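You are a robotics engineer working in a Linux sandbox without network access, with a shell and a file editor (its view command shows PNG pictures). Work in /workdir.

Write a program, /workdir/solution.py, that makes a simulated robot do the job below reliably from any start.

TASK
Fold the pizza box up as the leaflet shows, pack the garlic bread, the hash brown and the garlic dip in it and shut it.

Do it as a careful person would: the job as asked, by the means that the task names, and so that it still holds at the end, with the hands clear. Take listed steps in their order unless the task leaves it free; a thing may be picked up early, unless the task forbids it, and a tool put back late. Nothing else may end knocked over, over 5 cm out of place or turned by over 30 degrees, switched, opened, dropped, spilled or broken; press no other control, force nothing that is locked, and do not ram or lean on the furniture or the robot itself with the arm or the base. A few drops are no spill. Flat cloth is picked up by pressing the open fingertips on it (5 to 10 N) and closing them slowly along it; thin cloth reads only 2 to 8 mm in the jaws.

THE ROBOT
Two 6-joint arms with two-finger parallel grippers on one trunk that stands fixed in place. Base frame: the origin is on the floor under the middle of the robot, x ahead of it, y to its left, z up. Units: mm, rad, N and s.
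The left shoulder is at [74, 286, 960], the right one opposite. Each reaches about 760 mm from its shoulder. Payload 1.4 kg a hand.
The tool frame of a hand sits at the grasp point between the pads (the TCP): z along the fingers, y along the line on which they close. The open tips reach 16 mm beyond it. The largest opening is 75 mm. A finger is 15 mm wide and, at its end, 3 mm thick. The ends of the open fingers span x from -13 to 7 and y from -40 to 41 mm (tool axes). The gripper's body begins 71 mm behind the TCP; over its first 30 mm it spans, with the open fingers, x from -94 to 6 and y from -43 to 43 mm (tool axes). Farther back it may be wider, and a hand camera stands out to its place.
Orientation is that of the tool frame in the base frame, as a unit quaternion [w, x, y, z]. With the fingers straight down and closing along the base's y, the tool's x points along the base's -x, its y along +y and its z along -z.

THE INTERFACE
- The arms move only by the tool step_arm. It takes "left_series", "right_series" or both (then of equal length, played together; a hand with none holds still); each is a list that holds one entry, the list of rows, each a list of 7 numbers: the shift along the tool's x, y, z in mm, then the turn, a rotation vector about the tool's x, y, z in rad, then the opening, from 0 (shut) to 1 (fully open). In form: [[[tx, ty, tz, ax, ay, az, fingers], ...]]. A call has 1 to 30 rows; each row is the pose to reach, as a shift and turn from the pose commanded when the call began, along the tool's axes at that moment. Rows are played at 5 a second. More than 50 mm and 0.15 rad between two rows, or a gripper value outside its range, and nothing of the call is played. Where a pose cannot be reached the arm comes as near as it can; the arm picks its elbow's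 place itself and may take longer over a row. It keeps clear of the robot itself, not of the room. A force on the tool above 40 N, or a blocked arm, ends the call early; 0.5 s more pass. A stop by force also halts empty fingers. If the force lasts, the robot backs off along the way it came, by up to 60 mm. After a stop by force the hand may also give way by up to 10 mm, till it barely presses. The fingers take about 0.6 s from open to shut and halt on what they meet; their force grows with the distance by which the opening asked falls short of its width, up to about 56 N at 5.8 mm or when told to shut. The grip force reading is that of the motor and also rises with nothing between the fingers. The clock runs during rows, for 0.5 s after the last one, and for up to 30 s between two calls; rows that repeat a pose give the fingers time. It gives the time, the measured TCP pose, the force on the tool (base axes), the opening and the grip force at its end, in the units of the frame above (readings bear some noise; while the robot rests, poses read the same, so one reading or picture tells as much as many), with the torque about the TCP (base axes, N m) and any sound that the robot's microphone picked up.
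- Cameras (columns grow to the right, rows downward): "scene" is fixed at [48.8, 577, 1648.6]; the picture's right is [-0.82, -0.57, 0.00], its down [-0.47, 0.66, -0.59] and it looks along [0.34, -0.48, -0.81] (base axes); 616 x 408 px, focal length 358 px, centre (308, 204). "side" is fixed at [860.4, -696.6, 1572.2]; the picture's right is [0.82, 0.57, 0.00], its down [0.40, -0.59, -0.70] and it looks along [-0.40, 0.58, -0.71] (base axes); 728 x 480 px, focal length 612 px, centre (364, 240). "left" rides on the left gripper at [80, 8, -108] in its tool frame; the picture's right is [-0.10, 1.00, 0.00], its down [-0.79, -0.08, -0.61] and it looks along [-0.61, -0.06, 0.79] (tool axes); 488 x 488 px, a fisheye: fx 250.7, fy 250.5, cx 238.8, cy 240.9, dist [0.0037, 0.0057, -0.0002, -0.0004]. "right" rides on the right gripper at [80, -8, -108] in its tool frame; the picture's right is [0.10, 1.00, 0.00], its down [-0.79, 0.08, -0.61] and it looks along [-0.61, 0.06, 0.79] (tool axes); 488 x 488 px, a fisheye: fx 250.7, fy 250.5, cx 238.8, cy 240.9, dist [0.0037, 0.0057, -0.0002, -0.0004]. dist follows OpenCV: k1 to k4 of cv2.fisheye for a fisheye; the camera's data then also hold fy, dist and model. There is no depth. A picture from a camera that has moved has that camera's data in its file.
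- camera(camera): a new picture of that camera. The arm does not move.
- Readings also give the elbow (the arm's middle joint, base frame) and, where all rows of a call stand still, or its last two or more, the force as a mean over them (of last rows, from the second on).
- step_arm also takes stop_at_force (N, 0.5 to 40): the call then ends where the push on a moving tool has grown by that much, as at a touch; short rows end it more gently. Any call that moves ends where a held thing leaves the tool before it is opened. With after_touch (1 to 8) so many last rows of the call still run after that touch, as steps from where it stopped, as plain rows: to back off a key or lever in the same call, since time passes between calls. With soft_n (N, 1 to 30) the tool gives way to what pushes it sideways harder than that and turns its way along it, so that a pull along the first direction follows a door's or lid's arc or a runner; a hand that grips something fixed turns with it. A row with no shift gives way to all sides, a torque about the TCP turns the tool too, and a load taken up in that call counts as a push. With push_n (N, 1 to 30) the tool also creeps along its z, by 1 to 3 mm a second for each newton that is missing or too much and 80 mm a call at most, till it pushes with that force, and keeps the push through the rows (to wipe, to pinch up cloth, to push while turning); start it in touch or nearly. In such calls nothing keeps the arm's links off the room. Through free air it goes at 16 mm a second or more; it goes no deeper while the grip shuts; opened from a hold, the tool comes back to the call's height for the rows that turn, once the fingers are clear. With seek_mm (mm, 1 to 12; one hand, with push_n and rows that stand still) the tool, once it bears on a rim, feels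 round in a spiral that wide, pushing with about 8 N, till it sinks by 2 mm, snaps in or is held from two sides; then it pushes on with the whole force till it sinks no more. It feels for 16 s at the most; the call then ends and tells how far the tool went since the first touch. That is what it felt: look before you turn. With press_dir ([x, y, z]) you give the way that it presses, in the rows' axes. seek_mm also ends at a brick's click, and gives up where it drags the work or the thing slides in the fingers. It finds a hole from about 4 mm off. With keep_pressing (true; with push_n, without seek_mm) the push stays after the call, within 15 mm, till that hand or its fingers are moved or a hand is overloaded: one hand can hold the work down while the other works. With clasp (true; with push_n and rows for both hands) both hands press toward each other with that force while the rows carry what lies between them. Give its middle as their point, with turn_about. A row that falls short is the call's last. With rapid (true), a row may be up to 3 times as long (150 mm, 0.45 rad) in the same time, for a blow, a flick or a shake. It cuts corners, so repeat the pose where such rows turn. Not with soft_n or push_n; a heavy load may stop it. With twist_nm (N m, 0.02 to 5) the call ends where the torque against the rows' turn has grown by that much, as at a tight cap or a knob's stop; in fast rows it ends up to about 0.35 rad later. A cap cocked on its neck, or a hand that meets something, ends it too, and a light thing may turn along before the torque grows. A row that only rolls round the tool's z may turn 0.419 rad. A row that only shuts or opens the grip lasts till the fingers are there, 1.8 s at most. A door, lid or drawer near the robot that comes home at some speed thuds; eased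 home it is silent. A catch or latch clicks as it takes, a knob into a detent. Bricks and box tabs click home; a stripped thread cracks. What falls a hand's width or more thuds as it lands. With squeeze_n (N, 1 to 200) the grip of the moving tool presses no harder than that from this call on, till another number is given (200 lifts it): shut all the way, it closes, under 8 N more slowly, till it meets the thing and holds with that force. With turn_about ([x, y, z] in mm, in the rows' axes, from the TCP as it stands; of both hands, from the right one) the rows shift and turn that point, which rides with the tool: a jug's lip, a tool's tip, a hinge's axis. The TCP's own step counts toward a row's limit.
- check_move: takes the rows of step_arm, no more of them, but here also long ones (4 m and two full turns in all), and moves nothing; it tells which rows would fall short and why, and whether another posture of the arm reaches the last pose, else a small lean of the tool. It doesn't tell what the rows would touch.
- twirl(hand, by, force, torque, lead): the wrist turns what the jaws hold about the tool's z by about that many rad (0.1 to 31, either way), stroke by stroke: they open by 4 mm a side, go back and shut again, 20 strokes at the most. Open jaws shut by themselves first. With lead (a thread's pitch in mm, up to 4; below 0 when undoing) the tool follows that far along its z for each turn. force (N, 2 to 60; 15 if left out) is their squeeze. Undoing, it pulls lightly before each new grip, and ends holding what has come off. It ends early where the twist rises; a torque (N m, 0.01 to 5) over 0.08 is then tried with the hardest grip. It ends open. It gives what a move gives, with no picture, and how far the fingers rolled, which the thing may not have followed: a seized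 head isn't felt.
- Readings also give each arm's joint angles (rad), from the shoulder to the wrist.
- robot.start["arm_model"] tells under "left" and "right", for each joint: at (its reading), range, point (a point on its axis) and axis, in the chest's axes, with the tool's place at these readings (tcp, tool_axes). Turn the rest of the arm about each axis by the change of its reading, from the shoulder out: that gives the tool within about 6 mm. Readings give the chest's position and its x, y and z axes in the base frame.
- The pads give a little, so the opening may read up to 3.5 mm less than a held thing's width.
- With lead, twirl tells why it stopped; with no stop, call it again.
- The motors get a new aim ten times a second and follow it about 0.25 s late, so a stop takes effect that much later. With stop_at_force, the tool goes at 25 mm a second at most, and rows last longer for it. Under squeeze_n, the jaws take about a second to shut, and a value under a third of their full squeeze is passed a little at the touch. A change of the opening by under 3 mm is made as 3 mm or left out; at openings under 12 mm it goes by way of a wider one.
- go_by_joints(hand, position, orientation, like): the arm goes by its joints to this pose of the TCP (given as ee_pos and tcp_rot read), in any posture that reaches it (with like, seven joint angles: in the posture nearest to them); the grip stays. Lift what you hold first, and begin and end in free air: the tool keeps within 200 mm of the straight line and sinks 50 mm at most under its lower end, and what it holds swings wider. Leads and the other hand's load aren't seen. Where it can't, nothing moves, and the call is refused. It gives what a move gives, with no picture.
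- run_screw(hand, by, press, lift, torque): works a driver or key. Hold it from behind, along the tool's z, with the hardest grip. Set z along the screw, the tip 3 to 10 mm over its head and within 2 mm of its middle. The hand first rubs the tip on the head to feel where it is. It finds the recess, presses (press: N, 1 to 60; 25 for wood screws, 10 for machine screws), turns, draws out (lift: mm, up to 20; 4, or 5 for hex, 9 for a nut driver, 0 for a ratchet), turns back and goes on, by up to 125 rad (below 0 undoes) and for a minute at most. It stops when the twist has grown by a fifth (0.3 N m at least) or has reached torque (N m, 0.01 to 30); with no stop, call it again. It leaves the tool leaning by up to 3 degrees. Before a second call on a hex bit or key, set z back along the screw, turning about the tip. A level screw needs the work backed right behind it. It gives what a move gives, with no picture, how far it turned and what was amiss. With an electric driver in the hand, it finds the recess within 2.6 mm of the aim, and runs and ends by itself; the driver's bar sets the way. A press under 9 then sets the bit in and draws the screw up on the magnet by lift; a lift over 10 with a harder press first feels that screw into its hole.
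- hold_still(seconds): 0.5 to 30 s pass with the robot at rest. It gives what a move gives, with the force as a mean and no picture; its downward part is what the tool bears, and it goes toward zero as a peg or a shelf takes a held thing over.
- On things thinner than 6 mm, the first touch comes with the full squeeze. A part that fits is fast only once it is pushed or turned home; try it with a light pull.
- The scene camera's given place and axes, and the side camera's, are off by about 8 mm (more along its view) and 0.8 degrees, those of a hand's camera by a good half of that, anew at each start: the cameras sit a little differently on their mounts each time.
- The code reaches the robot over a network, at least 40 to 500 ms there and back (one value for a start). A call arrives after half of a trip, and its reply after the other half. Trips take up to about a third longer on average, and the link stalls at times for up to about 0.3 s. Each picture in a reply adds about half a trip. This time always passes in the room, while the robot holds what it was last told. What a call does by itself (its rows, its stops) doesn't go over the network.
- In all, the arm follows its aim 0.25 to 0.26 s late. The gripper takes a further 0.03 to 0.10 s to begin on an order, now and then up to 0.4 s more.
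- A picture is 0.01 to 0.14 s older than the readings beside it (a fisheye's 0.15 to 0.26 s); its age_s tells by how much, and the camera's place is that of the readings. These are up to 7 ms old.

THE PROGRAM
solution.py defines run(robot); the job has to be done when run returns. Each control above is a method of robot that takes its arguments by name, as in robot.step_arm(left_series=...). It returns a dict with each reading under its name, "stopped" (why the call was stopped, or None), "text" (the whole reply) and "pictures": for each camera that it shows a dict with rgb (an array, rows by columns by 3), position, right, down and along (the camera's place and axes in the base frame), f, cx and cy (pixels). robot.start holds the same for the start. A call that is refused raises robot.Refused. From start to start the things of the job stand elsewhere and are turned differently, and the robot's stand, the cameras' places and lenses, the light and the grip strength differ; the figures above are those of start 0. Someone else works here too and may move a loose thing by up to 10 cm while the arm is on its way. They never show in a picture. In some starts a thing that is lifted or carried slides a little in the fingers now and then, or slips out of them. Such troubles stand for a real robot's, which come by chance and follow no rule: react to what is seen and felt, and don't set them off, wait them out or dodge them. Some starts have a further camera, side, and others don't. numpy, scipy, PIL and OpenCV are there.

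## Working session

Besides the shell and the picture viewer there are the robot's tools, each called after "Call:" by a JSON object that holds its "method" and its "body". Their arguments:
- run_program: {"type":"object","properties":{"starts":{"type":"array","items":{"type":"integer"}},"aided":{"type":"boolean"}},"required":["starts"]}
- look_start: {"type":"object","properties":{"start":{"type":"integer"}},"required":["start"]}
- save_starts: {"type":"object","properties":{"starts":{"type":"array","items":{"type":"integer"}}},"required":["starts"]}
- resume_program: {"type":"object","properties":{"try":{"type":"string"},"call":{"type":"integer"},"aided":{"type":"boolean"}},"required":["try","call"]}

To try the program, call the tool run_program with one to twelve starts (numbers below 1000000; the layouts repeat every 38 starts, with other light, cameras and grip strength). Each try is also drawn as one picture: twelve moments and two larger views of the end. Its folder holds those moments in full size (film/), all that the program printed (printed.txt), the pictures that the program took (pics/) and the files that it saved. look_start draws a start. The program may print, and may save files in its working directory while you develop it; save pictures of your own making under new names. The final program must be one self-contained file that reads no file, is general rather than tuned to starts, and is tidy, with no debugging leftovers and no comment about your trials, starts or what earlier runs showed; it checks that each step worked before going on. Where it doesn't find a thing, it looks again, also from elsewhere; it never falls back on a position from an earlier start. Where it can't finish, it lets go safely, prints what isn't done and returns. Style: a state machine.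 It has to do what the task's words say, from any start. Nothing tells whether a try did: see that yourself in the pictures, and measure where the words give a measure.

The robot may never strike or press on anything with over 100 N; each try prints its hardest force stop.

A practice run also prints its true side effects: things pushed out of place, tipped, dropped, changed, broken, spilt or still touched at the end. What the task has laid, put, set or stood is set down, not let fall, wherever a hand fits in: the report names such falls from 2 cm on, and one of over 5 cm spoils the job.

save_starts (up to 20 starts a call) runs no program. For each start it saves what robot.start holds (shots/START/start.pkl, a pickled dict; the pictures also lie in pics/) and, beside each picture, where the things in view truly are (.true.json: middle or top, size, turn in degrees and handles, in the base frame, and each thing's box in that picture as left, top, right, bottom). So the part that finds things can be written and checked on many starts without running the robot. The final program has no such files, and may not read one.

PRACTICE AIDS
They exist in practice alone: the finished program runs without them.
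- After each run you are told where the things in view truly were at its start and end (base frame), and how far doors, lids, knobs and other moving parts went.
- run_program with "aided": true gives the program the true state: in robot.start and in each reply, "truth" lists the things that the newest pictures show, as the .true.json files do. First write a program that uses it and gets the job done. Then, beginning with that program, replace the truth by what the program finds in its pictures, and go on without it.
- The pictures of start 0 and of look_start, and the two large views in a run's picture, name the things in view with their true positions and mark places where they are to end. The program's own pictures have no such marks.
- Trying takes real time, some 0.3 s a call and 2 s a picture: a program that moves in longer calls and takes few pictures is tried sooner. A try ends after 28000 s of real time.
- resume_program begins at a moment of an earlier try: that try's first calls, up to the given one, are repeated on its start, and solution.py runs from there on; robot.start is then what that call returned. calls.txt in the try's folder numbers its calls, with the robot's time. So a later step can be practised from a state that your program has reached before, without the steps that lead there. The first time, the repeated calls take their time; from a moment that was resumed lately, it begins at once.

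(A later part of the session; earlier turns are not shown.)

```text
truly, at the start (base frame, mm): pizza box middle [487.0, 83.0, 741.0], turned -1.0 degrees; garlic bread middle [406.0, -301.0, 760.0], turned 93.0 degrees; pizza box inside top [487.0, 85.0, 743.0], turned -1.0 degrees; hash brown middle [496.0, -313.0, 759.0], turned 83.0 degrees; garlic dip middle [579.0, -295.0, 764.0], turned 101.0 degrees; order board middle [491.0, -303.0, 745.0], turned 89.0 degrees; pizza box inner wall middle [483.0, -102.0, 741.0], turned to 0.0 degrees (shut 90.0, open 0.0); pizza box left side middle [361.0, 85.0, 741.0], turned to 0.0 degrees (shut 90.0, open 0.0); pizza box left front ear middle [359.0, -47.0, 741.0], turned to -0.0 degrees (shut 90.0, open 0.0); pizza box wall top middle [484.0, -75.0, 741.0], turned to 0.0 degrees (shut 90.0, open 0.0); pizza box front wall middle [484.0, -48.0, 741.0], turned to -0.0 degrees (shut 90.0, open 0.0); pizza box left back ear middle [363.0, 216.0, 741.0], turned to 0.0 degrees (shut 90.0, open 0.0); pizza box right front ear middle [610.0, -51.0, 741.0], turned to -0.0 degrees (shut 90.0, open 0.0); pizza box back wall middle [489.0, 214.0, 741.0], turned to -0.0 degrees (shut 90.0, open 0.0); pizza box left lid wing middle [375.0, 345.0, 741.0], turned to 0.0 degrees (shut 90.0, open 0.0); pizza box right side middle [612.0, 81.0, 741.0], turned to 0.0 degrees (shut 90.0, open 0.0)
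truly, at the end (base frame, mm): pizza box middle [373.0, 146.0, 741.0], turned -15.0 degrees; garlic bread middle [412.0, 135.0, 753.0], turned -120.0 degrees; pizza box inside top [374.0, 148.0, 743.0], turned -15.0 degrees; hash brown middle [343.0, 198.0, 752.0], turned -104.0 degrees; garlic dip middle [324.0, 116.0, 757.0], turned -165.0 degrees; pizza box left back ear middle [327.0, 265.0, 766.0], turned to 89.4 degrees (shut 90.0, open 0.0); order board middle [491.0, -303.0, 745.0], turned 89.0 degrees; pizza box back wall middle [401.0, 250.0, 766.0], turned to 87.5 degrees (shut 90.0, open 0.0); pizza box left lid wing middle [281.0, 175.0, 767.0], turned to 92.3 degrees (shut 90.0, open 0.0); pizza box left side middle [275.0, 172.0, 766.0], turned to 89.8 degrees (shut 90.0, open 0.0); pizza box right back ear middle [472.0, 227.0, 766.0], turned to 89.4 degrees (shut 90.0, open 0.0); pizza box lid middle [375.0, 153.0, 786.0], turned to 94.4 degrees (shut 90.0, open 0.0)
truly, parts that move: pizza box inner wall turns from 90 (shut) to 0 (open) degrees: 0 at the start, 0 to 109.7 on the way, 84.6 at the end; pizza box left side turns from 90 (shut) to 0 (open) degrees: 0 at the start, -0.1 to 132.8 on the way, 89.8 at the end; pizza box left front ear turns from 90 (shut) to 0 (open) degrees: -0 at the start, -0 to 150.1 on the way, 89.6 at the end; pizza box wall top turns from 90 (shut) to 0 (open) degrees: 0 at the start, 0 to 97.1 on the way, 94.5 at the end; pizza box front wall turns from 90 (shut) to 0 (open) degrees: -0 at the start, -2.7 to 90.5 on the way, 89.4 at the end; pizza box left back ear turns from 90 (shut) to 0 (open) degrees: 0 at the start, -0.6 to 147.6 on the way, 89.4 at the end; pizza box right front ear turns from 90 (shut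) to 0 (open) degrees: -0 at the start, -30.6 to 148.2 on the way, 89.6 at the end; pizza box back wall turns from 90 (shut) to 0 (open) degrees: -0 at the start, -0.6 to 89.2 on the way, 87.5 at the end
The box is folded, packed and shut.

start 4004: the program ran to its end; ended at 965 s after 331 calls; force stops 0; side effects: none; picture: runs/085_start4004/film.png
truly, at the start (base frame, mm): pizza box middle [472.0, 236.0, 741.0], turned -19.0 degrees; garlic bread middle [550.0, -223.0, 760.0], turned -162.0 degrees; pizza box inside top [472.0, 238.0, 743.0], turned -19.0 degrees; hash brown middle [539.0, -133.0, 759.0], turned -172.0 degrees; garlic dip middle [499.0, -57.0, 764.0], turned -154.0 degrees; pizza box left front ear middle [310.0, 152.0, 741.0], turned to 0.0 degrees (shut 90.0, open 0.0); pizza box inner wall middle [411.0, 61.0, 741.0], turned to 0.0 degrees (shut 90.0, open 0.0); pizza box wall top middle [420.0, 87.0, 741.0], turned to 0.0 degrees (shut 90.0, open 0.0); pizza box front wall middle [429.0, 112.0, 741.0], turned to -0.0 degrees (shut 90.0, open 0.0); pizza box left side middle [353.0, 277.0, 741.0], turned to 0.0 degrees (shut 90.0, open 0.0); pizza box right front ear middle [547.0, 70.0, 741.0], turned to -0.0 degrees (shut 90.0, open 0.0); pizza box left back ear middle [396.0, 400.0, 741.0], turned to 0.0 degrees (shut 90.0, open 0.0)
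truly, at the end (base frame, mm): pizza box middle [387.0, 150.0, 741.0], turned -7.0 degrees; garlic bread middle [428.0, 148.0, 753.0], turned -113.0 degrees; pizza box inside top [387.0, 151.0, 743.0], turned -7.0 degrees; hash brown middle [349.0, 200.0, 752.0], turned -95.0 degrees; garlic dip middle [338.0, 118.0, 757.0], turned -52.0 degrees; pizza box left back ear middle [325.0, 261.0, 765.0], turned to 89.4 degrees (shut 90.0, open 0.0); pizza box back wall middle [400.0, 257.0, 766.0], turned to 87.5 degrees (shut 90.0, open 0.0); pizza box left lid wing middle [292.0, 165.0, 767.0], turned to 92.1 degrees (shut 90.0, open 0.0); pizza box left side middle [286.0, 162.0, 766.0], turned to 90.0 degrees (shut 90.0, open 0.0); pizza box right back ear middle [473.0, 244.0, 765.0], turned to 89.4 degrees (shut 90.0, open 0.0); pizza box lid middle [388.0, 157.0, 786.0], turned to 94.4 degrees (shut 90.0, open 0.0)
truly, parts that move: pizza box left front ear turns from 90 (shut) to 0 (open) degrees: 0 at the start, 0 to 150.1 on the way, 89.6 at the end; pizza box inner wall turns from 90 (shut) to 0 (open) degrees: 0 at the start, 0 to 109.5 on the way, 86.3 at the end; pizza box wall top turns from 90 (shut) to 0 (open) degrees: 0 at the start, 0 to 97.1 on the way, 92.9 at the end; pizza box front wall turns from 90 (shut) to 0 (open) degrees: -0 at the start, -1.9 to 90.5 on the way, 89.4 at the end; pizza box left side turns from 90 (shut) to 0 (open) degrees: 0 at the start, 0 to 134.1 on the way, 90 at the end; pizza box right front ear turns from 90 (shut) to 0 (open) degrees: -0 at the start, -38.3 to 147.6 on the way, 89.6 at the end; pizza box left back ear turns from 90 (shut) to 0 (open) degrees: 0 at the start, -0.6 to 148.8 on the way, 89.4 at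 the end; pizza box right side turns from 90 (shut) to 0 (open) degrees: 0 at the start, -0.2 to 150.3 on the way, 90 at the end
The box is folded, packed and shut.

start 4005: the program ran to its end; ended at 900 s after 336 calls; force stops 0; side effects: none; picture: runs/085_start4005/film.png
truly, at the start (base frame, mm): pizza box middle [411.0, 174.0, 741.0], turned -16.0 degrees; garlic bread middle [358.0, -179.0, 760.0], turned 38.0 degrees; pizza box inside top [411.0, 176.0, 743.0], turned -16.0 degrees; hash brown middle [399.0, -260.0, 759.0], turned 28.0 degrees; garlic dip middle [462.0, -318.0, 764.0], turned 46.0 degrees; pizza box left front ear middle [254.0, 80.0, 741.0], turned to -0.0 degrees (shut 90.0, open 0.0); order board middle [405.0, -250.0, 745.0], turned 34.0 degrees; pizza box left side middle [290.0, 208.0, 741.0], turned to 0.0 degrees (shut 90.0, open 0.0); pizza box front wall middle [376.0, 48.0, 741.0], turned to -0.0 degrees (shut 90.0, open 0.0); pizza box wall top middle [368.0, 22.0, 741.0], turned to 0.0 degrees (shut 90.0, open 0.0); pizza box inner wall middle [361.0, -4.0, 741.0], turned to 0.0 degrees (shut 90.0, open 0.0); pizza box left back ear middle [325.0, 333.0, 741.0], turned to 0.0 degrees (shut 90.0, open 0.0); pizza box right front ear middle [496.0, 13.0, 741.0], turned to -0.0 degrees (shut 90.0, open 0.0); pizza box back wall middle [446.0, 300.0, 741.0], turned to -0.0 degrees (shut 90.0, open 0.0); pizza box right side middle [532.0, 140.0, 741.0], turned to 0.0 degrees (shut 90.0, open 0.0); pizza box right back ear middle [567.0, 266.0, 741.0], turned to 0.0 degrees (shut 90.0, open 0.0)
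truly, at the end (base frame, mm): pizza box middle [372.0, 116.0, 741.0], turned -16.0 degrees; garlic bread middle [413.0, 104.0, 753.0], turned 73.0 degrees; pizza box inside top [373.0, 118.0, 743.0], turned -16.0 degrees; hash brown middle [345.0, 170.0, 752.0], turned 74.0 degrees; garlic dip middle [320.0, 87.0, 757.0], turned 138.0 degrees; order board middle [405.0, -250.0, 745.0], turned 34.0 degrees; pizza box left back ear middle [329.0, 236.0, 765.0], turned to 89.4 degrees (shut 90.0, open 0.0); pizza box back wall middle [402.0, 220.0, 766.0], turned to 87.5 degrees (shut 90.0, open 0.0); pizza box left lid wing middle [281.0, 146.0, 767.0], turned to 91.7 degrees (shut 90.0, open 0.0); pizza box left side middle [275.0, 144.0, 766.0], turned to 90.0 degrees (shut 90.0, open 0.0); pizza box right back ear middle [472.0, 195.0, 766.0], turned to 89.4 degrees (shut 90.0, open 0.0); pizza box lid middle [374.0, 123.0, 786.0], turned to 94.4 degrees (shut 90.0, open 0.0)
truly, parts that move: pizza box left front ear turns from 90 (shut) to 0 (open) degrees: -0 at the start, -0 to 149.5 on the way, 89.6 at the end; pizza box left side turns from 90 (shut) to 0 (open) degrees: 0 at the start, -0.1 to 134.3 on the way, 90 at the end; pizza box front wall turns from 90 (shut) to 0 (open) degrees: -0 at the start, -1.7 to 90.5 on the way, 89.4 at the end; pizza box wall top turns from 90 (shut) to 0 (open) degrees: 0 at the start, 0 to 97.4 on the way, 92.4 at the end; pizza box inner wall turns from 90 (shut) to 0 (open) degrees: 0 at the start, 0 to 111.7 on the way, 86.7 at the end; pizza box left back ear turns from 90 (shut) to 0 (open) degrees: 0 at the start, -0.7 to 148.9 on the way, 89.4 at the end; pizza box right front ear turns from 90 (shut) to 0 (open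) degrees: -0 at the start, -36.4 to 146.8 on the way, 89.6 at the end; pizza box back wall turns from 90 (shut) to 0 (open) degrees: -0 at the start, -0.9 to 89 on the way, 87.5 at the end
pack the garlic dip: the garlic dip has moved
The box is folded, packed and shut.

start 4006: the program ran to its end; ended at 1015 s after 339 calls; force stops 0; side effects: none; picture: runs/085_start4006/film.png
truly, at the start (base frame, mm): pizza box middle [412.0, 130.0, 741.0], turned -1.0 degrees; garlic bread middle [432.0, -213.0, 760.0], turned -21.0 degrees; pizza box inside top [412.0, 132.0, 743.0], turned -1.0 degrees; hash brown middle [385.0, -290.0, 759.0], turned -31.0 degrees; garlic dip middle [368.0, -374.0, 764.0], turned -13.0 degrees; pizza box left front ear middle [283.0, 1.0, 741.0], turned to -0.0 degrees (shut 90.0, open 0.0); pizza box left side middle [286.0, 133.0, 741.0], turned to 0.0 degrees (shut 90.0, open 0.0); pizza box front wall middle [409.0, -1.0, 741.0], turned to -0.0 degrees (shut 90.0, open 0.0); pizza box wall top middle [408.0, -28.0, 741.0], turned to 0.0 degrees (shut 90.0, open 0.0); pizza box inner wall middle [407.0, -55.0, 741.0], turned to 0.0 degrees (shut 90.0, open 0.0); order board middle [396.0, -290.0, 745.0], turned -25.0 degrees; pizza box left back ear middle [290.0, 263.0, 741.0], turned to 0.0 degrees (shut 90.0, open 0.0); pizza box back wall middle [415.0, 261.0, 741.0], turned to -0.0 degrees (shut 90.0, open 0.0); pizza box right front ear middle [534.0, -5.0, 741.0], turned to -0.0 degrees (shut 90.0, open 0.0); pizza box right side middle [538.0, 127.0, 741.0], turned to 0.0 degrees (shut 90.0, open 0.0); pizza box right back ear middle [541.0, 257.0, 741.0], turned to 0.0 degrees (shut 90.0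, open 0.0)
truly, at the end (base frame, mm): pizza box middle [372.0, 123.0, 741.0], turned -15.0 degrees; garlic bread middle [413.0, 112.0, 753.0], turned 75.0 degrees; pizza box inside top [372.0, 125.0, 743.0], turned -15.0 degrees; hash brown middle [343.0, 179.0, 752.0], turned 75.0 degrees; garlic dip middle [322.0, 93.0, 757.0], turned 82.0 degrees; order board middle [396.0, -290.0, 745.0], turned -25.0 degrees; pizza box left back ear middle [327.0, 242.0, 765.0], turned to 89.4 degrees (shut 90.0, open 0.0); pizza box back wall middle [400.0, 227.0, 766.0], turned to 87.5 degrees (shut 90.0, open 0.0); pizza box left lid wing middle [280.0, 153.0, 767.0], turned to 91.6 degrees (shut 90.0, open 0.0); pizza box left side middle [274.0, 150.0, 766.0], turned to 90.0 degrees (shut 90.0, open 0.0); pizza box right back ear middle [471.0, 203.0, 766.0], turned to 89.4 degrees (shut 90.0, open 0.0); pizza box lid middle [374.0, 130.0, 786.0], turned to 94.4 degrees (shut 90.0, open 0.0)
truly, parts that move: pizza box left front ear turns from 90 (shut) to 0 (open) degrees: -0 at the start, -0 to 149.6 on the way, 89.6 at the end; pizza box left side turns from 90 (shut) to 0 (open) degrees: 0 at the start, -0.1 to 133.4 on the way, 90 at the end; pizza box front wall turns from 90 (shut) to 0 (open) degrees: -0 at the start, -1.5 to 90.5 on the way, 89.4 at the end; pizza box wall top turns from 90 (shut) to 0 (open) degrees: 0 at the start, 0 to 97.4 on the way, 93.1 at the end; pizza box inner wall turns from 90 (shut) to 0 (open) degrees: 0 at the start, 0 to 110.4 on the way, 86.1 at the end; pizza box left back ear turns from 90 (shut) to 0 (open) degrees: 0 at the start, -0.1 to 149.1 on the way, 89.4 at the end; pizza box back wall turns from 90 (shut)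 to 0 (open) degrees: -0 at the start, -0.6 to 89.7 on the way, 87.5 at the end; pizza box right front ear turns from 90 (shut) to 0 (open) degrees: -0 at the start, -26.9 to 148.1 on the way, 89.6 at the end
The box is folded, packed and shut.

start 4007: the program ran to its end; ended at 1047 s after 346 calls; force stops 0; side effects: none; picture: runs/085_start4007/film.png
truly, at the start (base frame, mm): pizza box middle [364.0, 249.0, 741.0], turned -5.0 degrees; garlic bread middle [362.0, -241.0, 760.0], turned -176.0 degrees; pizza box inside top [364.0, 250.0, 743.0], turned -5.0 degrees; hash brown middle [372.0, -151.0, 759.0], turned 174.0 degrees; garlic dip middle [353.0, -68.0, 764.0], turned -168.0 degrees; pizza box front wall middle [352.0, 119.0, 741.0], turned to -0.0 degrees (shut 90.0, open 0.0); pizza box wall top middle [349.0, 91.0, 741.0], turned to -0.0 degrees (shut 90.0, open 0.0); pizza box inner wall middle [347.0, 65.0, 741.0], turned to 0.0 degrees (shut 90.0, open 0.0); pizza box right front ear middle [477.0, 105.0, 741.0], turned to -0.0 degrees (shut 90.0, open 0.0); pizza box right side middle [489.0, 237.0, 741.0], turned to 0.0 degrees (shut 90.0, open 0.0); order board middle [362.0, -156.0, 745.0], turned 180.0 degrees; pizza box left front ear middle [227.0, 128.0, 741.0], turned to 0.0 degrees (shut 90.0, open 0.0); pizza box left side middle [238.0, 260.0, 741.0], turned to 0.0 degrees (shut 90.0, open 0.0); pizza box back wall middle [375.0, 379.0, 741.0], turned to -0.0 degrees (shut 90.0, open 0.0); pizza box right back ear middle [500.0, 367.0, 741.0], turned to 0.0 degrees (shut 90.0, open 0.0); pizza box left back ear middle [250.0, 390.0, 741.0], turned to 0.0 degrees (shut 90.0, open 0.0)
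truly, at the end (base frame, mm): pizza box middle [419.0, 142.0, 741.0], turned -8.0 degrees; garlic bread middle [460.0, 139.0, 753.0], turned -112.0 degrees; pizza box inside top [419.0, 143.0, 743.0], turned -8.0 degrees; hash brown middle [386.0, 191.0, 752.0], turned -114.0 degrees; garlic dip middle [374.0, 106.0, 757.0], turned -65.0 degrees; pizza box left back ear middle [359.0, 254.0, 765.0], turned to 89.4 degrees (shut 90.0, open 0.0); order board middle [362.0, -156.0, 745.0], turned 180.0 degrees; pizza box back wall middle [433.0, 248.0, 766.0], turned to 87.5 degrees (shut 90.0, open 0.0); pizza box left lid wing middle [324.0, 159.0, 767.0], turned to 91.1 degrees (shut 90.0, open 0.0); pizza box left side middle [318.0, 155.0, 766.0], turned to 89.9 degrees (shut 90.0, open 0.0); pizza box right back ear middle [507.0, 235.0, 766.0], turned to 89.4 degrees (shut 90.0, open 0.0); pizza box lid middle [420.0, 149.0, 786.0], turned to 94.4 degrees (shut 90.0, open 0.0)
truly, parts that move: pizza box front wall turns from 90 (shut) to 0 (open) degrees: -0 at the start, -1.3 to 90.5 on the way, 89.4 at the end; pizza box wall top turns from 90 (shut) to 0 (open) degrees: -0 at the start, -0 to 99.3 on the way, 92.9 at the end; pizza box inner wall turns from 90 (shut) to 0 (open) degrees: 0 at the start, 0 to 110.6 on the way, 86.3 at the end; pizza box right front ear turns from 90 (shut) to 0 (open) degrees: -0 at the start, -36.6 to 140.5 on the way, 89.6 at the end; pizza box right side turns from 90 (shut) to 0 (open) degrees: 0 at the start, -0.1 to 150 on the way, 89.7 at the end; pizza box left front ear turns from 90 (shut) to 0 (open) degrees: 0 at the start, 0 to 148.8 on the way, 89.6 at the end; pizza box left side turns from 90 (shut) to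 0 (open) degrees: 0 at the start, -0.1 to 133.7 on the way, 89.9 at the end; pizza box back wall turns from 90 (shut) to 0 (open) degrees: -0 at the start, -0.3 to 89.8 on the way, 87.5 at the end
lift the far ear: the left hand does not hold the ear (opening 53 mm)
The box is folded, packed and shut.

start 4008: the program ran to its end; ended at 890 s after 336 calls; force stops 0; side effects: none; picture: runs/085_start4008/film.png
truly, at the start (base frame, mm): pizza box middle [489.0, 211.0, 741.0], turned 11.0 degrees; garlic bread middle [421.0, -179.0, 760.0], turned 96.0 degrees; pizza box inside top [489.0, 212.0, 743.0], turned 11.0 degrees; hash brown middle [511.0, -186.0, 759.0], turned 86.0 degrees; garlic dip middle [593.0, -163.0, 764.0], turned 104.0 degrees; pizza box left front ear middle [390.0, 57.0, 741.0], turned to -0.0 degrees (shut 90.0, open 0.0); pizza box left side middle [366.0, 187.0, 741.0], turned to 0.0 degrees (shut 90.0, open 0.0); pizza box front wall middle [513.0, 82.0, 741.0], turned to -0.0 degrees (shut 90.0, open 0.0); pizza box left back ear middle [342.0, 315.0, 741.0], turned to 0.0 degrees (shut 90.0, open 0.0); pizza box wall top middle [518.0, 55.0, 741.0], turned to -0.0 degrees (shut 90.0, open 0.0); pizza box inner wall middle [523.0, 29.0, 741.0], turned to 0.0 degrees (shut 90.0, open 0.0); pizza box back wall middle [465.0, 339.0, 741.0], turned to 0.0 degrees (shut 90.0, open 0.0); pizza box right front ear middle [637.0, 103.0, 741.0], turned to -0.0 degrees (shut 90.0, open 0.0); pizza box right side middle [613.0, 234.0, 741.0], turned to 0.0 degrees (shut 90.0, open 0.0); pizza box left lid wing middle [327.0, 444.0, 741.0], turned to 0.0 degrees (shut 90.0, open 0.0); order board middle [506.0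, -176.0, 745.0], turned 92.0 degrees
truly, at the end (base frame, mm): pizza box middle [378.0, 145.0, 741.0], turned -7.0 degrees; garlic bread middle [420.0, 144.0, 753.0], turned -98.0 degrees; pizza box inside top [378.0, 147.0, 743.0], turned -7.0 degrees; hash brown middle [342.0, 192.0, 752.0], turned 83.0 degrees; garlic dip middle [332.0, 112.0, 757.0], turned -154.0 degrees; pizza box left back ear middle [317.0, 257.0, 766.0], turned to 89.5 degrees (shut 90.0, open 0.0); pizza box back wall middle [392.0, 252.0, 766.0], turned to 88.1 degrees (shut 90.0, open 0.0); pizza box left lid wing middle [283.0, 161.0, 767.0], turned to 91.9 degrees (shut 90.0, open 0.0); pizza box left side middle [277.0, 158.0, 766.0], turned to 89.8 degrees (shut 90.0, open 0.0); pizza box right back ear middle [465.0, 239.0, 766.0], turned to 89.5 degrees (shut 90.0, open 0.0); pizza box lid middle [379.0, 152.0, 786.0], turned to 93.8 degrees (shut 90.0, open 0.0); order board middle [506.0, -176.0, 745.0], turned 92.0 degrees
truly, parts that move: pizza box left front ear turns from 90 (shut) to 0 (open) degrees: -0 at the start, -0 to 149.3 on the way, 89.6 at the end; pizza box left side turns from 90 (shut) to 0 (open) degrees: 0 at the start, -0.1 to 133.1 on the way, 89.8 at the end; pizza box front wall turns from 90 (shut) to 0 (open) degrees: -0 at the start, -2.4 to 90.5 on the way, 89.4 at the end; pizza box left back ear turns from 90 (shut) to 0 (open) degrees: 0 at the start, -0.6 to 148.4 on the way, 89.5 at the end; pizza box wall top turns from 90 (shut) to 0 (open) degrees: -0 at the start, -0 to 97.7 on the way, 93.3 at the end; pizza box inner wall turns from 90 (shut) to 0 (open) degrees: 0 at the start, 0 to 109.9 on the way, 85.9 at the end; pizza box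 back wall turns from 90 (shut) to 0 (open) degrees: 0 at the start, -0.3 to 89.7 on the way, 88.1 at the end; pizza box right front ear turns from 90 (shut) to 0 (open) degrees: -0 at the start, -32.7 to 148 on the way, 89.6 at the end
The box is folded, packed and shut.

start 4009: the program ran to its end; ended at 968 s after 348 calls; force stops 0; side effects: none; picture: runs/085_start4009/film.png
truly, at the start (base frame, mm): pizza box middle [425.0, 228.0, 741.0], turned -4.0 degrees; garlic bread middle [444.0, -143.0, 760.0], turned 80.0 degrees; pizza box inside top [425.0, 229.0, 743.0], turned -4.0 degrees; hash brown middle [529.0, -175.0, 759.0], turned 70.0 degrees; garlic dip middle [614.0, -176.0, 764.0], turned 88.0 degrees; pizza box left side middle [300.0, 237.0, 741.0], turned to 0.0 degrees (shut 90.0, open 0.0); pizza box left front ear middle [290.0, 105.0, 742.0], turned to 0.0 degrees (shut 90.0, open 0.0); pizza box front wall middle [415.0, 97.0, 741.0], turned to 0.0 degrees (shut 90.0, open 0.0); pizza box wall top middle [413.0, 70.0, 741.0], turned to 0.0 degrees (shut 90.0, open 0.0); pizza box inner wall middle [411.0, 43.0, 741.0], turned to 0.0 degrees (shut 90.0, open 0.0); pizza box left back ear middle [309.0, 367.0, 742.0], turned to 0.0 degrees (shut 90.0, open 0.0); pizza box back wall middle [435.0, 358.0, 741.0], turned to 0.0 degrees (shut 90.0, open 0.0); pizza box right side middle [550.0, 218.0, 742.0], turned to 0.0 degrees (shut 90.0, open 0.0); pizza box right front ear middle [540.0, 86.0, 742.0], turned to -0.0 degrees (shut 90.0, open 0.0); pizza box right back ear middle [560.0, 348.0, 742.0], turned to 0.0 degrees (shut 90.0, open 0.0); pizza box left lid wing middle [328.0, 495.0, 741.0], turned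 to 0.0 degrees (shut 90.0, open 0.0)
truly, at the end (base frame, mm): pizza box middle [386.0, 151.0, 741.0], turned -7.0 degrees; garlic bread middle [426.0, 141.0, 753.0], turned 68.0 degrees; pizza box inside top [386.0, 152.0, 743.0], turned -7.0 degrees; hash brown middle [351.0, 198.0, 752.0], turned 83.0 degrees; garlic dip middle [340.0, 117.0, 757.0], turned -169.0 degrees; pizza box left back ear middle [325.0, 263.0, 766.0], turned to 89.4 degrees (shut 90.0, open 0.0); pizza box back wall middle [399.0, 258.0, 766.0], turned to 87.5 degrees (shut 90.0, open 0.0); pizza box left lid wing middle [290.0, 167.0, 767.0], turned to 91.1 degrees (shut 90.0, open 0.0); pizza box left side middle [285.0, 164.0, 766.0], turned to 89.7 degrees (shut 90.0, open 0.0); pizza box right back ear middle [473.0, 244.0, 765.0], turned to 89.4 degrees (shut 90.0, open 0.0); pizza box lid middle [387.0, 158.0, 786.0], turned to 94.4 degrees (shut 90.0, open 0.0); order board middle [526.0, -164.0, 745.0], turned 76.0 degrees
truly, parts that move: pizza box left side turns from 90 (shut) to 0 (open) degrees: 0 at the start, -0.1 to 133.2 on the way, 89.7 at the end; pizza box left front ear turns from 90 (shut) to 0 (open) degrees: 0 at the start, 0 to 149.4 on the way, 89.6 at the end; pizza box front wall turns from 90 (shut) to 0 (open) degrees: 0 at the start, -2.3 to 90.5 on the way, 89.4 at the end; pizza box wall top turns from 90 (shut) to 0 (open) degrees: 0 at the start, 0 to 99.7 on the way, 93.5 at the end; pizza box inner wall turns from 90 (shut) to 0 (open) degrees: 0 at the start, 0 to 110.3 on the way, 85.7 at the end; pizza box left back ear turns from 90 (shut) to 0 (open) degrees: 0 at the start, -0.9 to 148.2 on the way, 89.4 at the end; pizza box back wall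 turns from 90 (shut) to 0 (open) degrees: 0 at the start, -0.3 to 89.5 on the way, 87.5 at the end; pizza box right side turns from 90 (shut) to 0 (open) degrees: 0 at the start, -0.2 to 149.6 on the way, 90.2 at the end
The box is folded, packed and shut.

start 4010: the program ran to its end; ended at 872 s after 331 calls; force stops 0; side effects: none; picture: runs/085_start4010/film.png
truly, at the start (base frame, mm): pizza box middle [421.0, 121.0, 741.0], turned -10.0 degrees; garlic bread middle [442.0, -304.0, 760.0], turned 119.0 degrees; pizza box inside top [421.0, 123.0, 743.0], turned -10.0 degrees; hash brown middle [528.0, -275.0, 759.0], turned 109.0 degrees; garlic dip middle [594.0, -221.0, 764.0], turned 127.0 degrees; pizza box left side middle [297.0, 142.0, 741.0], turned to 0.0 degrees (shut 90.0, open 0.0); pizza box left front ear middle [275.0, 11.0, 741.0], turned to -0.0 degrees (shut 90.0, open 0.0); pizza box front wall middle [399.0, -8.0, 741.0], turned to -0.0 degrees (shut 90.0, open 0.0); pizza box wall top middle [394.0, -35.0, 741.0], turned to 0.0 degrees (shut 90.0, open 0.0); pizza box inner wall middle [390.0, -62.0, 741.0], turned to 0.0 degrees (shut 90.0, open 0.0); pizza box left back ear middle [319.0, 270.0, 741.0], turned to 0.0 degrees (shut 90.0, open 0.0); pizza box back wall middle [443.0, 250.0, 741.0], turned to -0.0 degrees (shut 90.0, open 0.0); pizza box right side middle [545.0, 100.0, 741.0], turned to 0.0 degrees (shut 90.0, open 0.0); pizza box right front ear middle [522.0, -31.0, 741.0], turned to -0.0 degrees (shut 90.0, open 0.0); pizza box right back ear middle [566.0, 228.0, 741.0], turned to 0.0 degrees (shut 90.0, open 0.0); pizza box left lid wing middle [350.0, 396.0, 741.0], turned to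 0.0 degrees (shut 90.0, open 0.0)
truly, at the end (base frame, mm): pizza box middle [392.0, 149.0, 741.0], turned -7.0 degrees; garlic bread middle [435.0, 149.0, 753.0], turned -113.0 degrees; pizza box inside top [392.0, 151.0, 743.0], turned -7.0 degrees; hash brown middle [355.0, 197.0, 752.0], turned -95.0 degrees; garlic dip middle [344.0, 116.0, 757.0], turned -130.0 degrees; pizza box left back ear middle [331.0, 261.0, 766.0], turned to 89.4 degrees (shut 90.0, open 0.0); pizza box back wall middle [405.0, 256.0, 766.0], turned to 87.5 degrees (shut 90.0, open 0.0); order board middle [519.0, -268.0, 745.0], turned 115.0 degrees; pizza box left lid wing middle [297.0, 166.0, 767.0], turned to 92.6 degrees (shut 90.0, open 0.0); pizza box left side middle [291.0, 162.0, 766.0], turned to 89.8 degrees (shut 90.0, open 0.0); pizza box right back ear middle [479.0, 242.0, 766.0], turned to 89.4 degrees (shut 90.0, open 0.0); pizza box lid middle [392.0, 156.0, 786.0], turned to 94.3 degrees (shut 90.0, open 0.0)
truly, parts that move: pizza box left side turns from 90 (shut) to 0 (open) degrees: 0 at the start, -0.1 to 134 on the way, 89.8 at the end; pizza box left front ear turns from 90 (shut) to 0 (open) degrees: -0 at the start, -0 to 149 on the way, 89.6 at the end; pizza box front wall turns from 90 (shut) to 0 (open) degrees: -0 at the start, -1.8 to 90.5 on the way, 89.4 at the end; pizza box wall top turns from 90 (shut) to 0 (open) degrees: 0 at the start, 0 to 97.8 on the way, 93.1 at the end; pizza box inner wall turns from 90 (shut) to 0 (open) degrees: 0 at the start, 0 to 112.4 on the way, 86 at the end; pizza box left back ear turns from 90 (shut) to 0 (open) degrees: 0 at the start, -0.6 to 147.8 on the way, 89.4 at the end; pizza box back wall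 turns from 90 (shut) to 0 (open) degrees: -0 at the start, -0.5 to 89.5 on the way, 87.5 at the end; pizza box right side turns from 90 (shut) to 0 (open) degrees: 0 at the start, -0.1 to 149.6 on the way, 89.6 at the end
The box is folded, packed and shut.

start 4011: the program ran to its end; ended at 940 s after 325 calls; force stops 0; side effects: none; picture: runs/085_start4011/film.png
truly, at the start (base frame, mm): pizza box middle [426.0, 124.0, 741.0], turned 30.0 degrees; garlic bread middle [619.0, -184.0, 760.0], turned -25.0 degrees; pizza box inside top [425.0, 126.0, 743.0], turned 30.0 degrees; hash brown middle [567.0, -258.0, 759.0], turned -35.0 degrees; garlic dip middle [544.0, -340.0, 764.0], turned -17.0 degrees; pizza box left side middle [317.0, 61.0, 741.0], turned to 0.0 degrees (shut 90.0, open 0.0); pizza box left back ear middle [252.0, 173.0, 741.0], turned to 0.0 degrees (shut 90.0, open 0.0); pizza box back wall middle [360.0, 237.0, 741.0], turned to -0.0 degrees (shut 90.0, open 0.0); pizza box left front ear middle [384.0, -53.0, 741.0], turned to 0.0 degrees (shut 90.0, open 0.0); pizza box front wall middle [492.0, 11.0, 741.0], turned to -0.0 degrees (shut 90.0, open 0.0); pizza box left lid wing middle [195.0, 290.0, 741.0], turned to 0.0 degrees (shut 90.0, open 0.0); pizza box wall top middle [506.0, -13.0, 741.0], turned to 0.0 degrees (shut 90.0, open 0.0); pizza box right side middle [535.0, 187.0, 741.0], turned to 0.0 degrees (shut 90.0, open 0.0); pizza box lid middle [297.0, 346.0, 741.0], turned to 0.0 degrees (shut 90.0, open 0.0); pizza box right back ear middle [469.0, 300.0, 741.0], turned to 0.0 degrees (shut 90.0, open 0.0); pizza box inner wall middle [519.0, -36.0, 741.0], turned to 0.0 degrees (shut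 90.0, open 0.0)
truly, at the end (base frame, mm): pizza box middle [364.0, 116.0, 741.0], turned -15.0 degrees; garlic bread middle [406.0, 109.0, 753.0], turned 60.0 degrees; pizza box inside top [364.0, 118.0, 743.0], turned -15.0 degrees; hash brown middle [336.0, 172.0, 752.0], turned 75.0 degrees; garlic dip middle [315.0, 89.0, 757.0], turned 77.0 degrees; pizza box left back ear middle [320.0, 236.0, 765.0], turned to 89.4 degrees (shut 90.0, open 0.0); pizza box back wall middle [392.0, 220.0, 766.0], turned to 87.5 degrees (shut 90.0, open 0.0); pizza box left lid wing middle [272.0, 146.0, 767.0], turned to 92.0 degrees (shut 90.0, open 0.0); pizza box left side middle [266.0, 143.0, 766.0], turned to 90.2 degrees (shut 90.0, open 0.0); pizza box right back ear middle [463.0, 196.0, 766.0], turned to 89.4 degrees (shut 90.0, open 0.0); order board middle [578.0, -259.0, 745.0], turned -29.0 degrees; pizza box lid middle [366.0, 123.0, 786.0], turned to 94.4 degrees (shut 90.0, open 0.0)
truly, parts that move: pizza box left side turns from 90 (shut) to 0 (open) degrees: 0 at the start, 0 to 134.4 on the way, 90.2 at the end; pizza box left back ear turns from 90 (shut) to 0 (open) degrees: 0 at the start, -0.3 to 148.6 on the way, 89.4 at the end; pizza box back wall turns from 90 (shut) to 0 (open) degrees: -0 at the start, -0.5 to 88 on the way, 87.5 at the end; pizza box left front ear turns from 90 (shut) to 0 (open) degrees: 0 at the start, 0 to 148.8 on the way, 89.6 at the end; pizza box front wall turns from 90 (shut) to 0 (open) degrees: -0 at the start, -0.9 to 90.5 on the way, 89.4 at the end; pizza box left lid wing turns from 90 (shut) to 0 (open) degrees: 0 at the start, -0.1 to 154.7 on the way, 92 at the end; pizza box wall top turns from 90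 (shut) to 0 (open) degrees: 0 at the start, 0 to 97.1 on the way, 93.2 at the end; pizza box right side turns from 90 (shut) to 0 (open) degrees: 0 at the start, -0.1 to 149.8 on the way, 89.7 at the end
The box is folded, packed and shut.
```

View /workdir/runs/085_start4001/film.png

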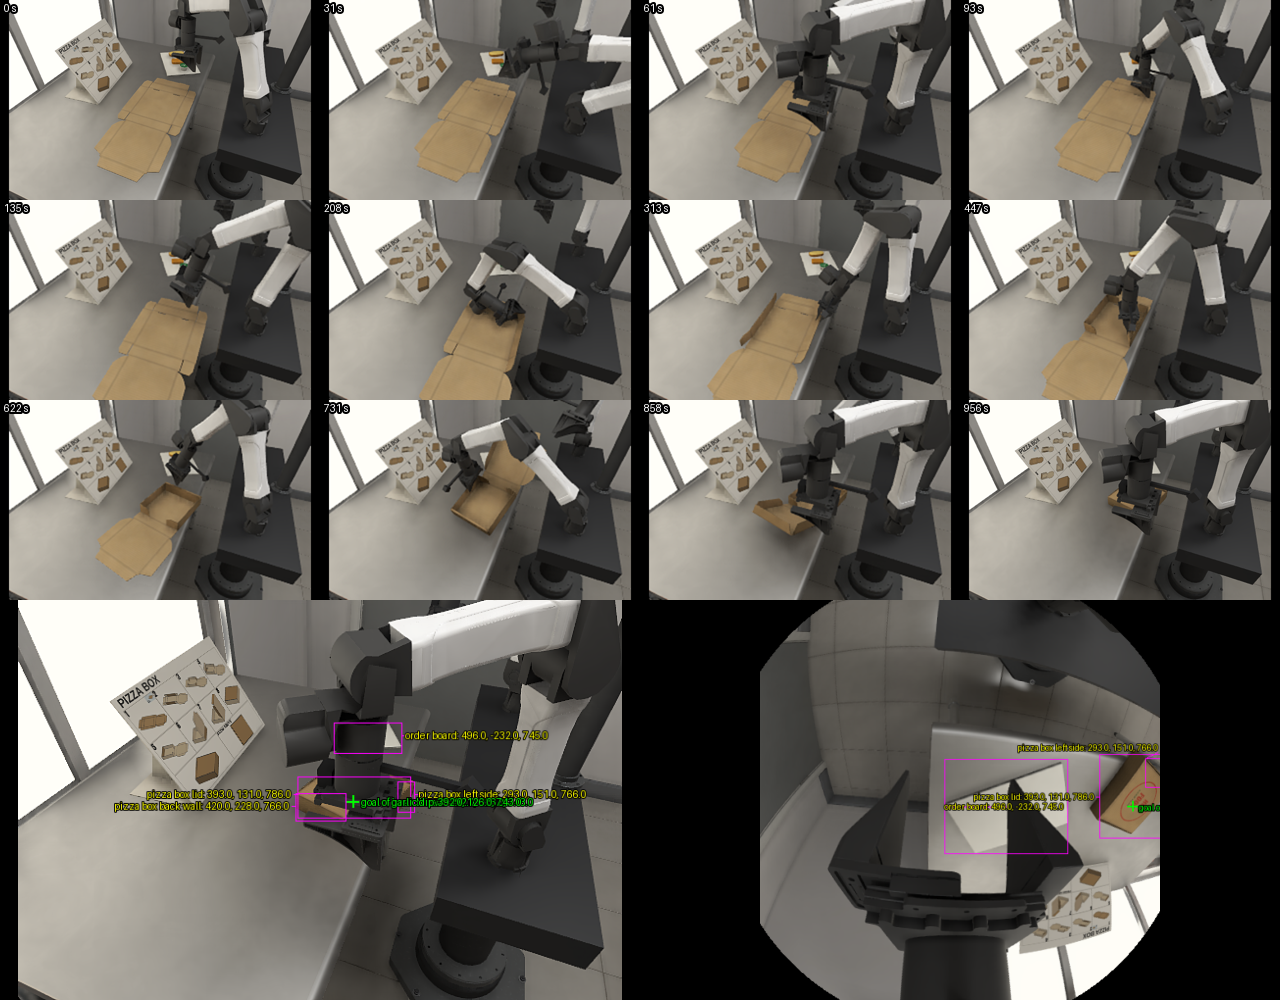

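View /workdir/runs/085_start4007/film.png

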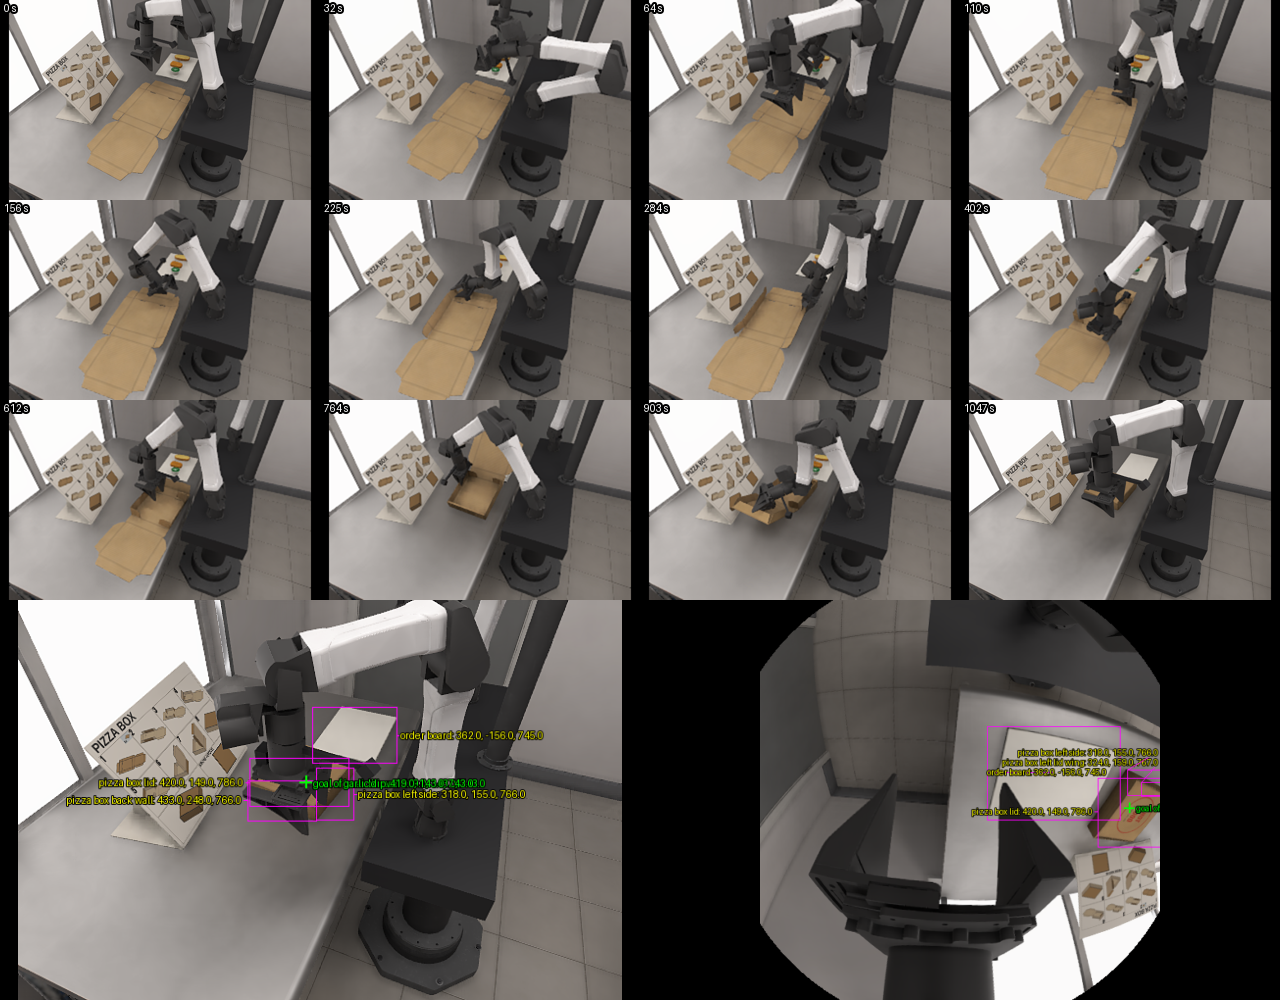

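```bash
cd /workdir && cp solution.py old/solution_085.py && md5sum solution.py && cat runs/085_start40*/printed.txt | sort | uniq -c
```

```text
076dc2ed25278b499594c76eb4bf1038  solution.py
     12 The box is folded, packed and shut.
      1 lift the far ear: the left hand does not hold the ear (opening 53 mm)
      1 pack the garlic dip: the garlic dip has moved
      1 start the near side: the left arm stopped: stopped in row 12 (left hand): the held thing left the tool; the commanded pose is now the measured one
```

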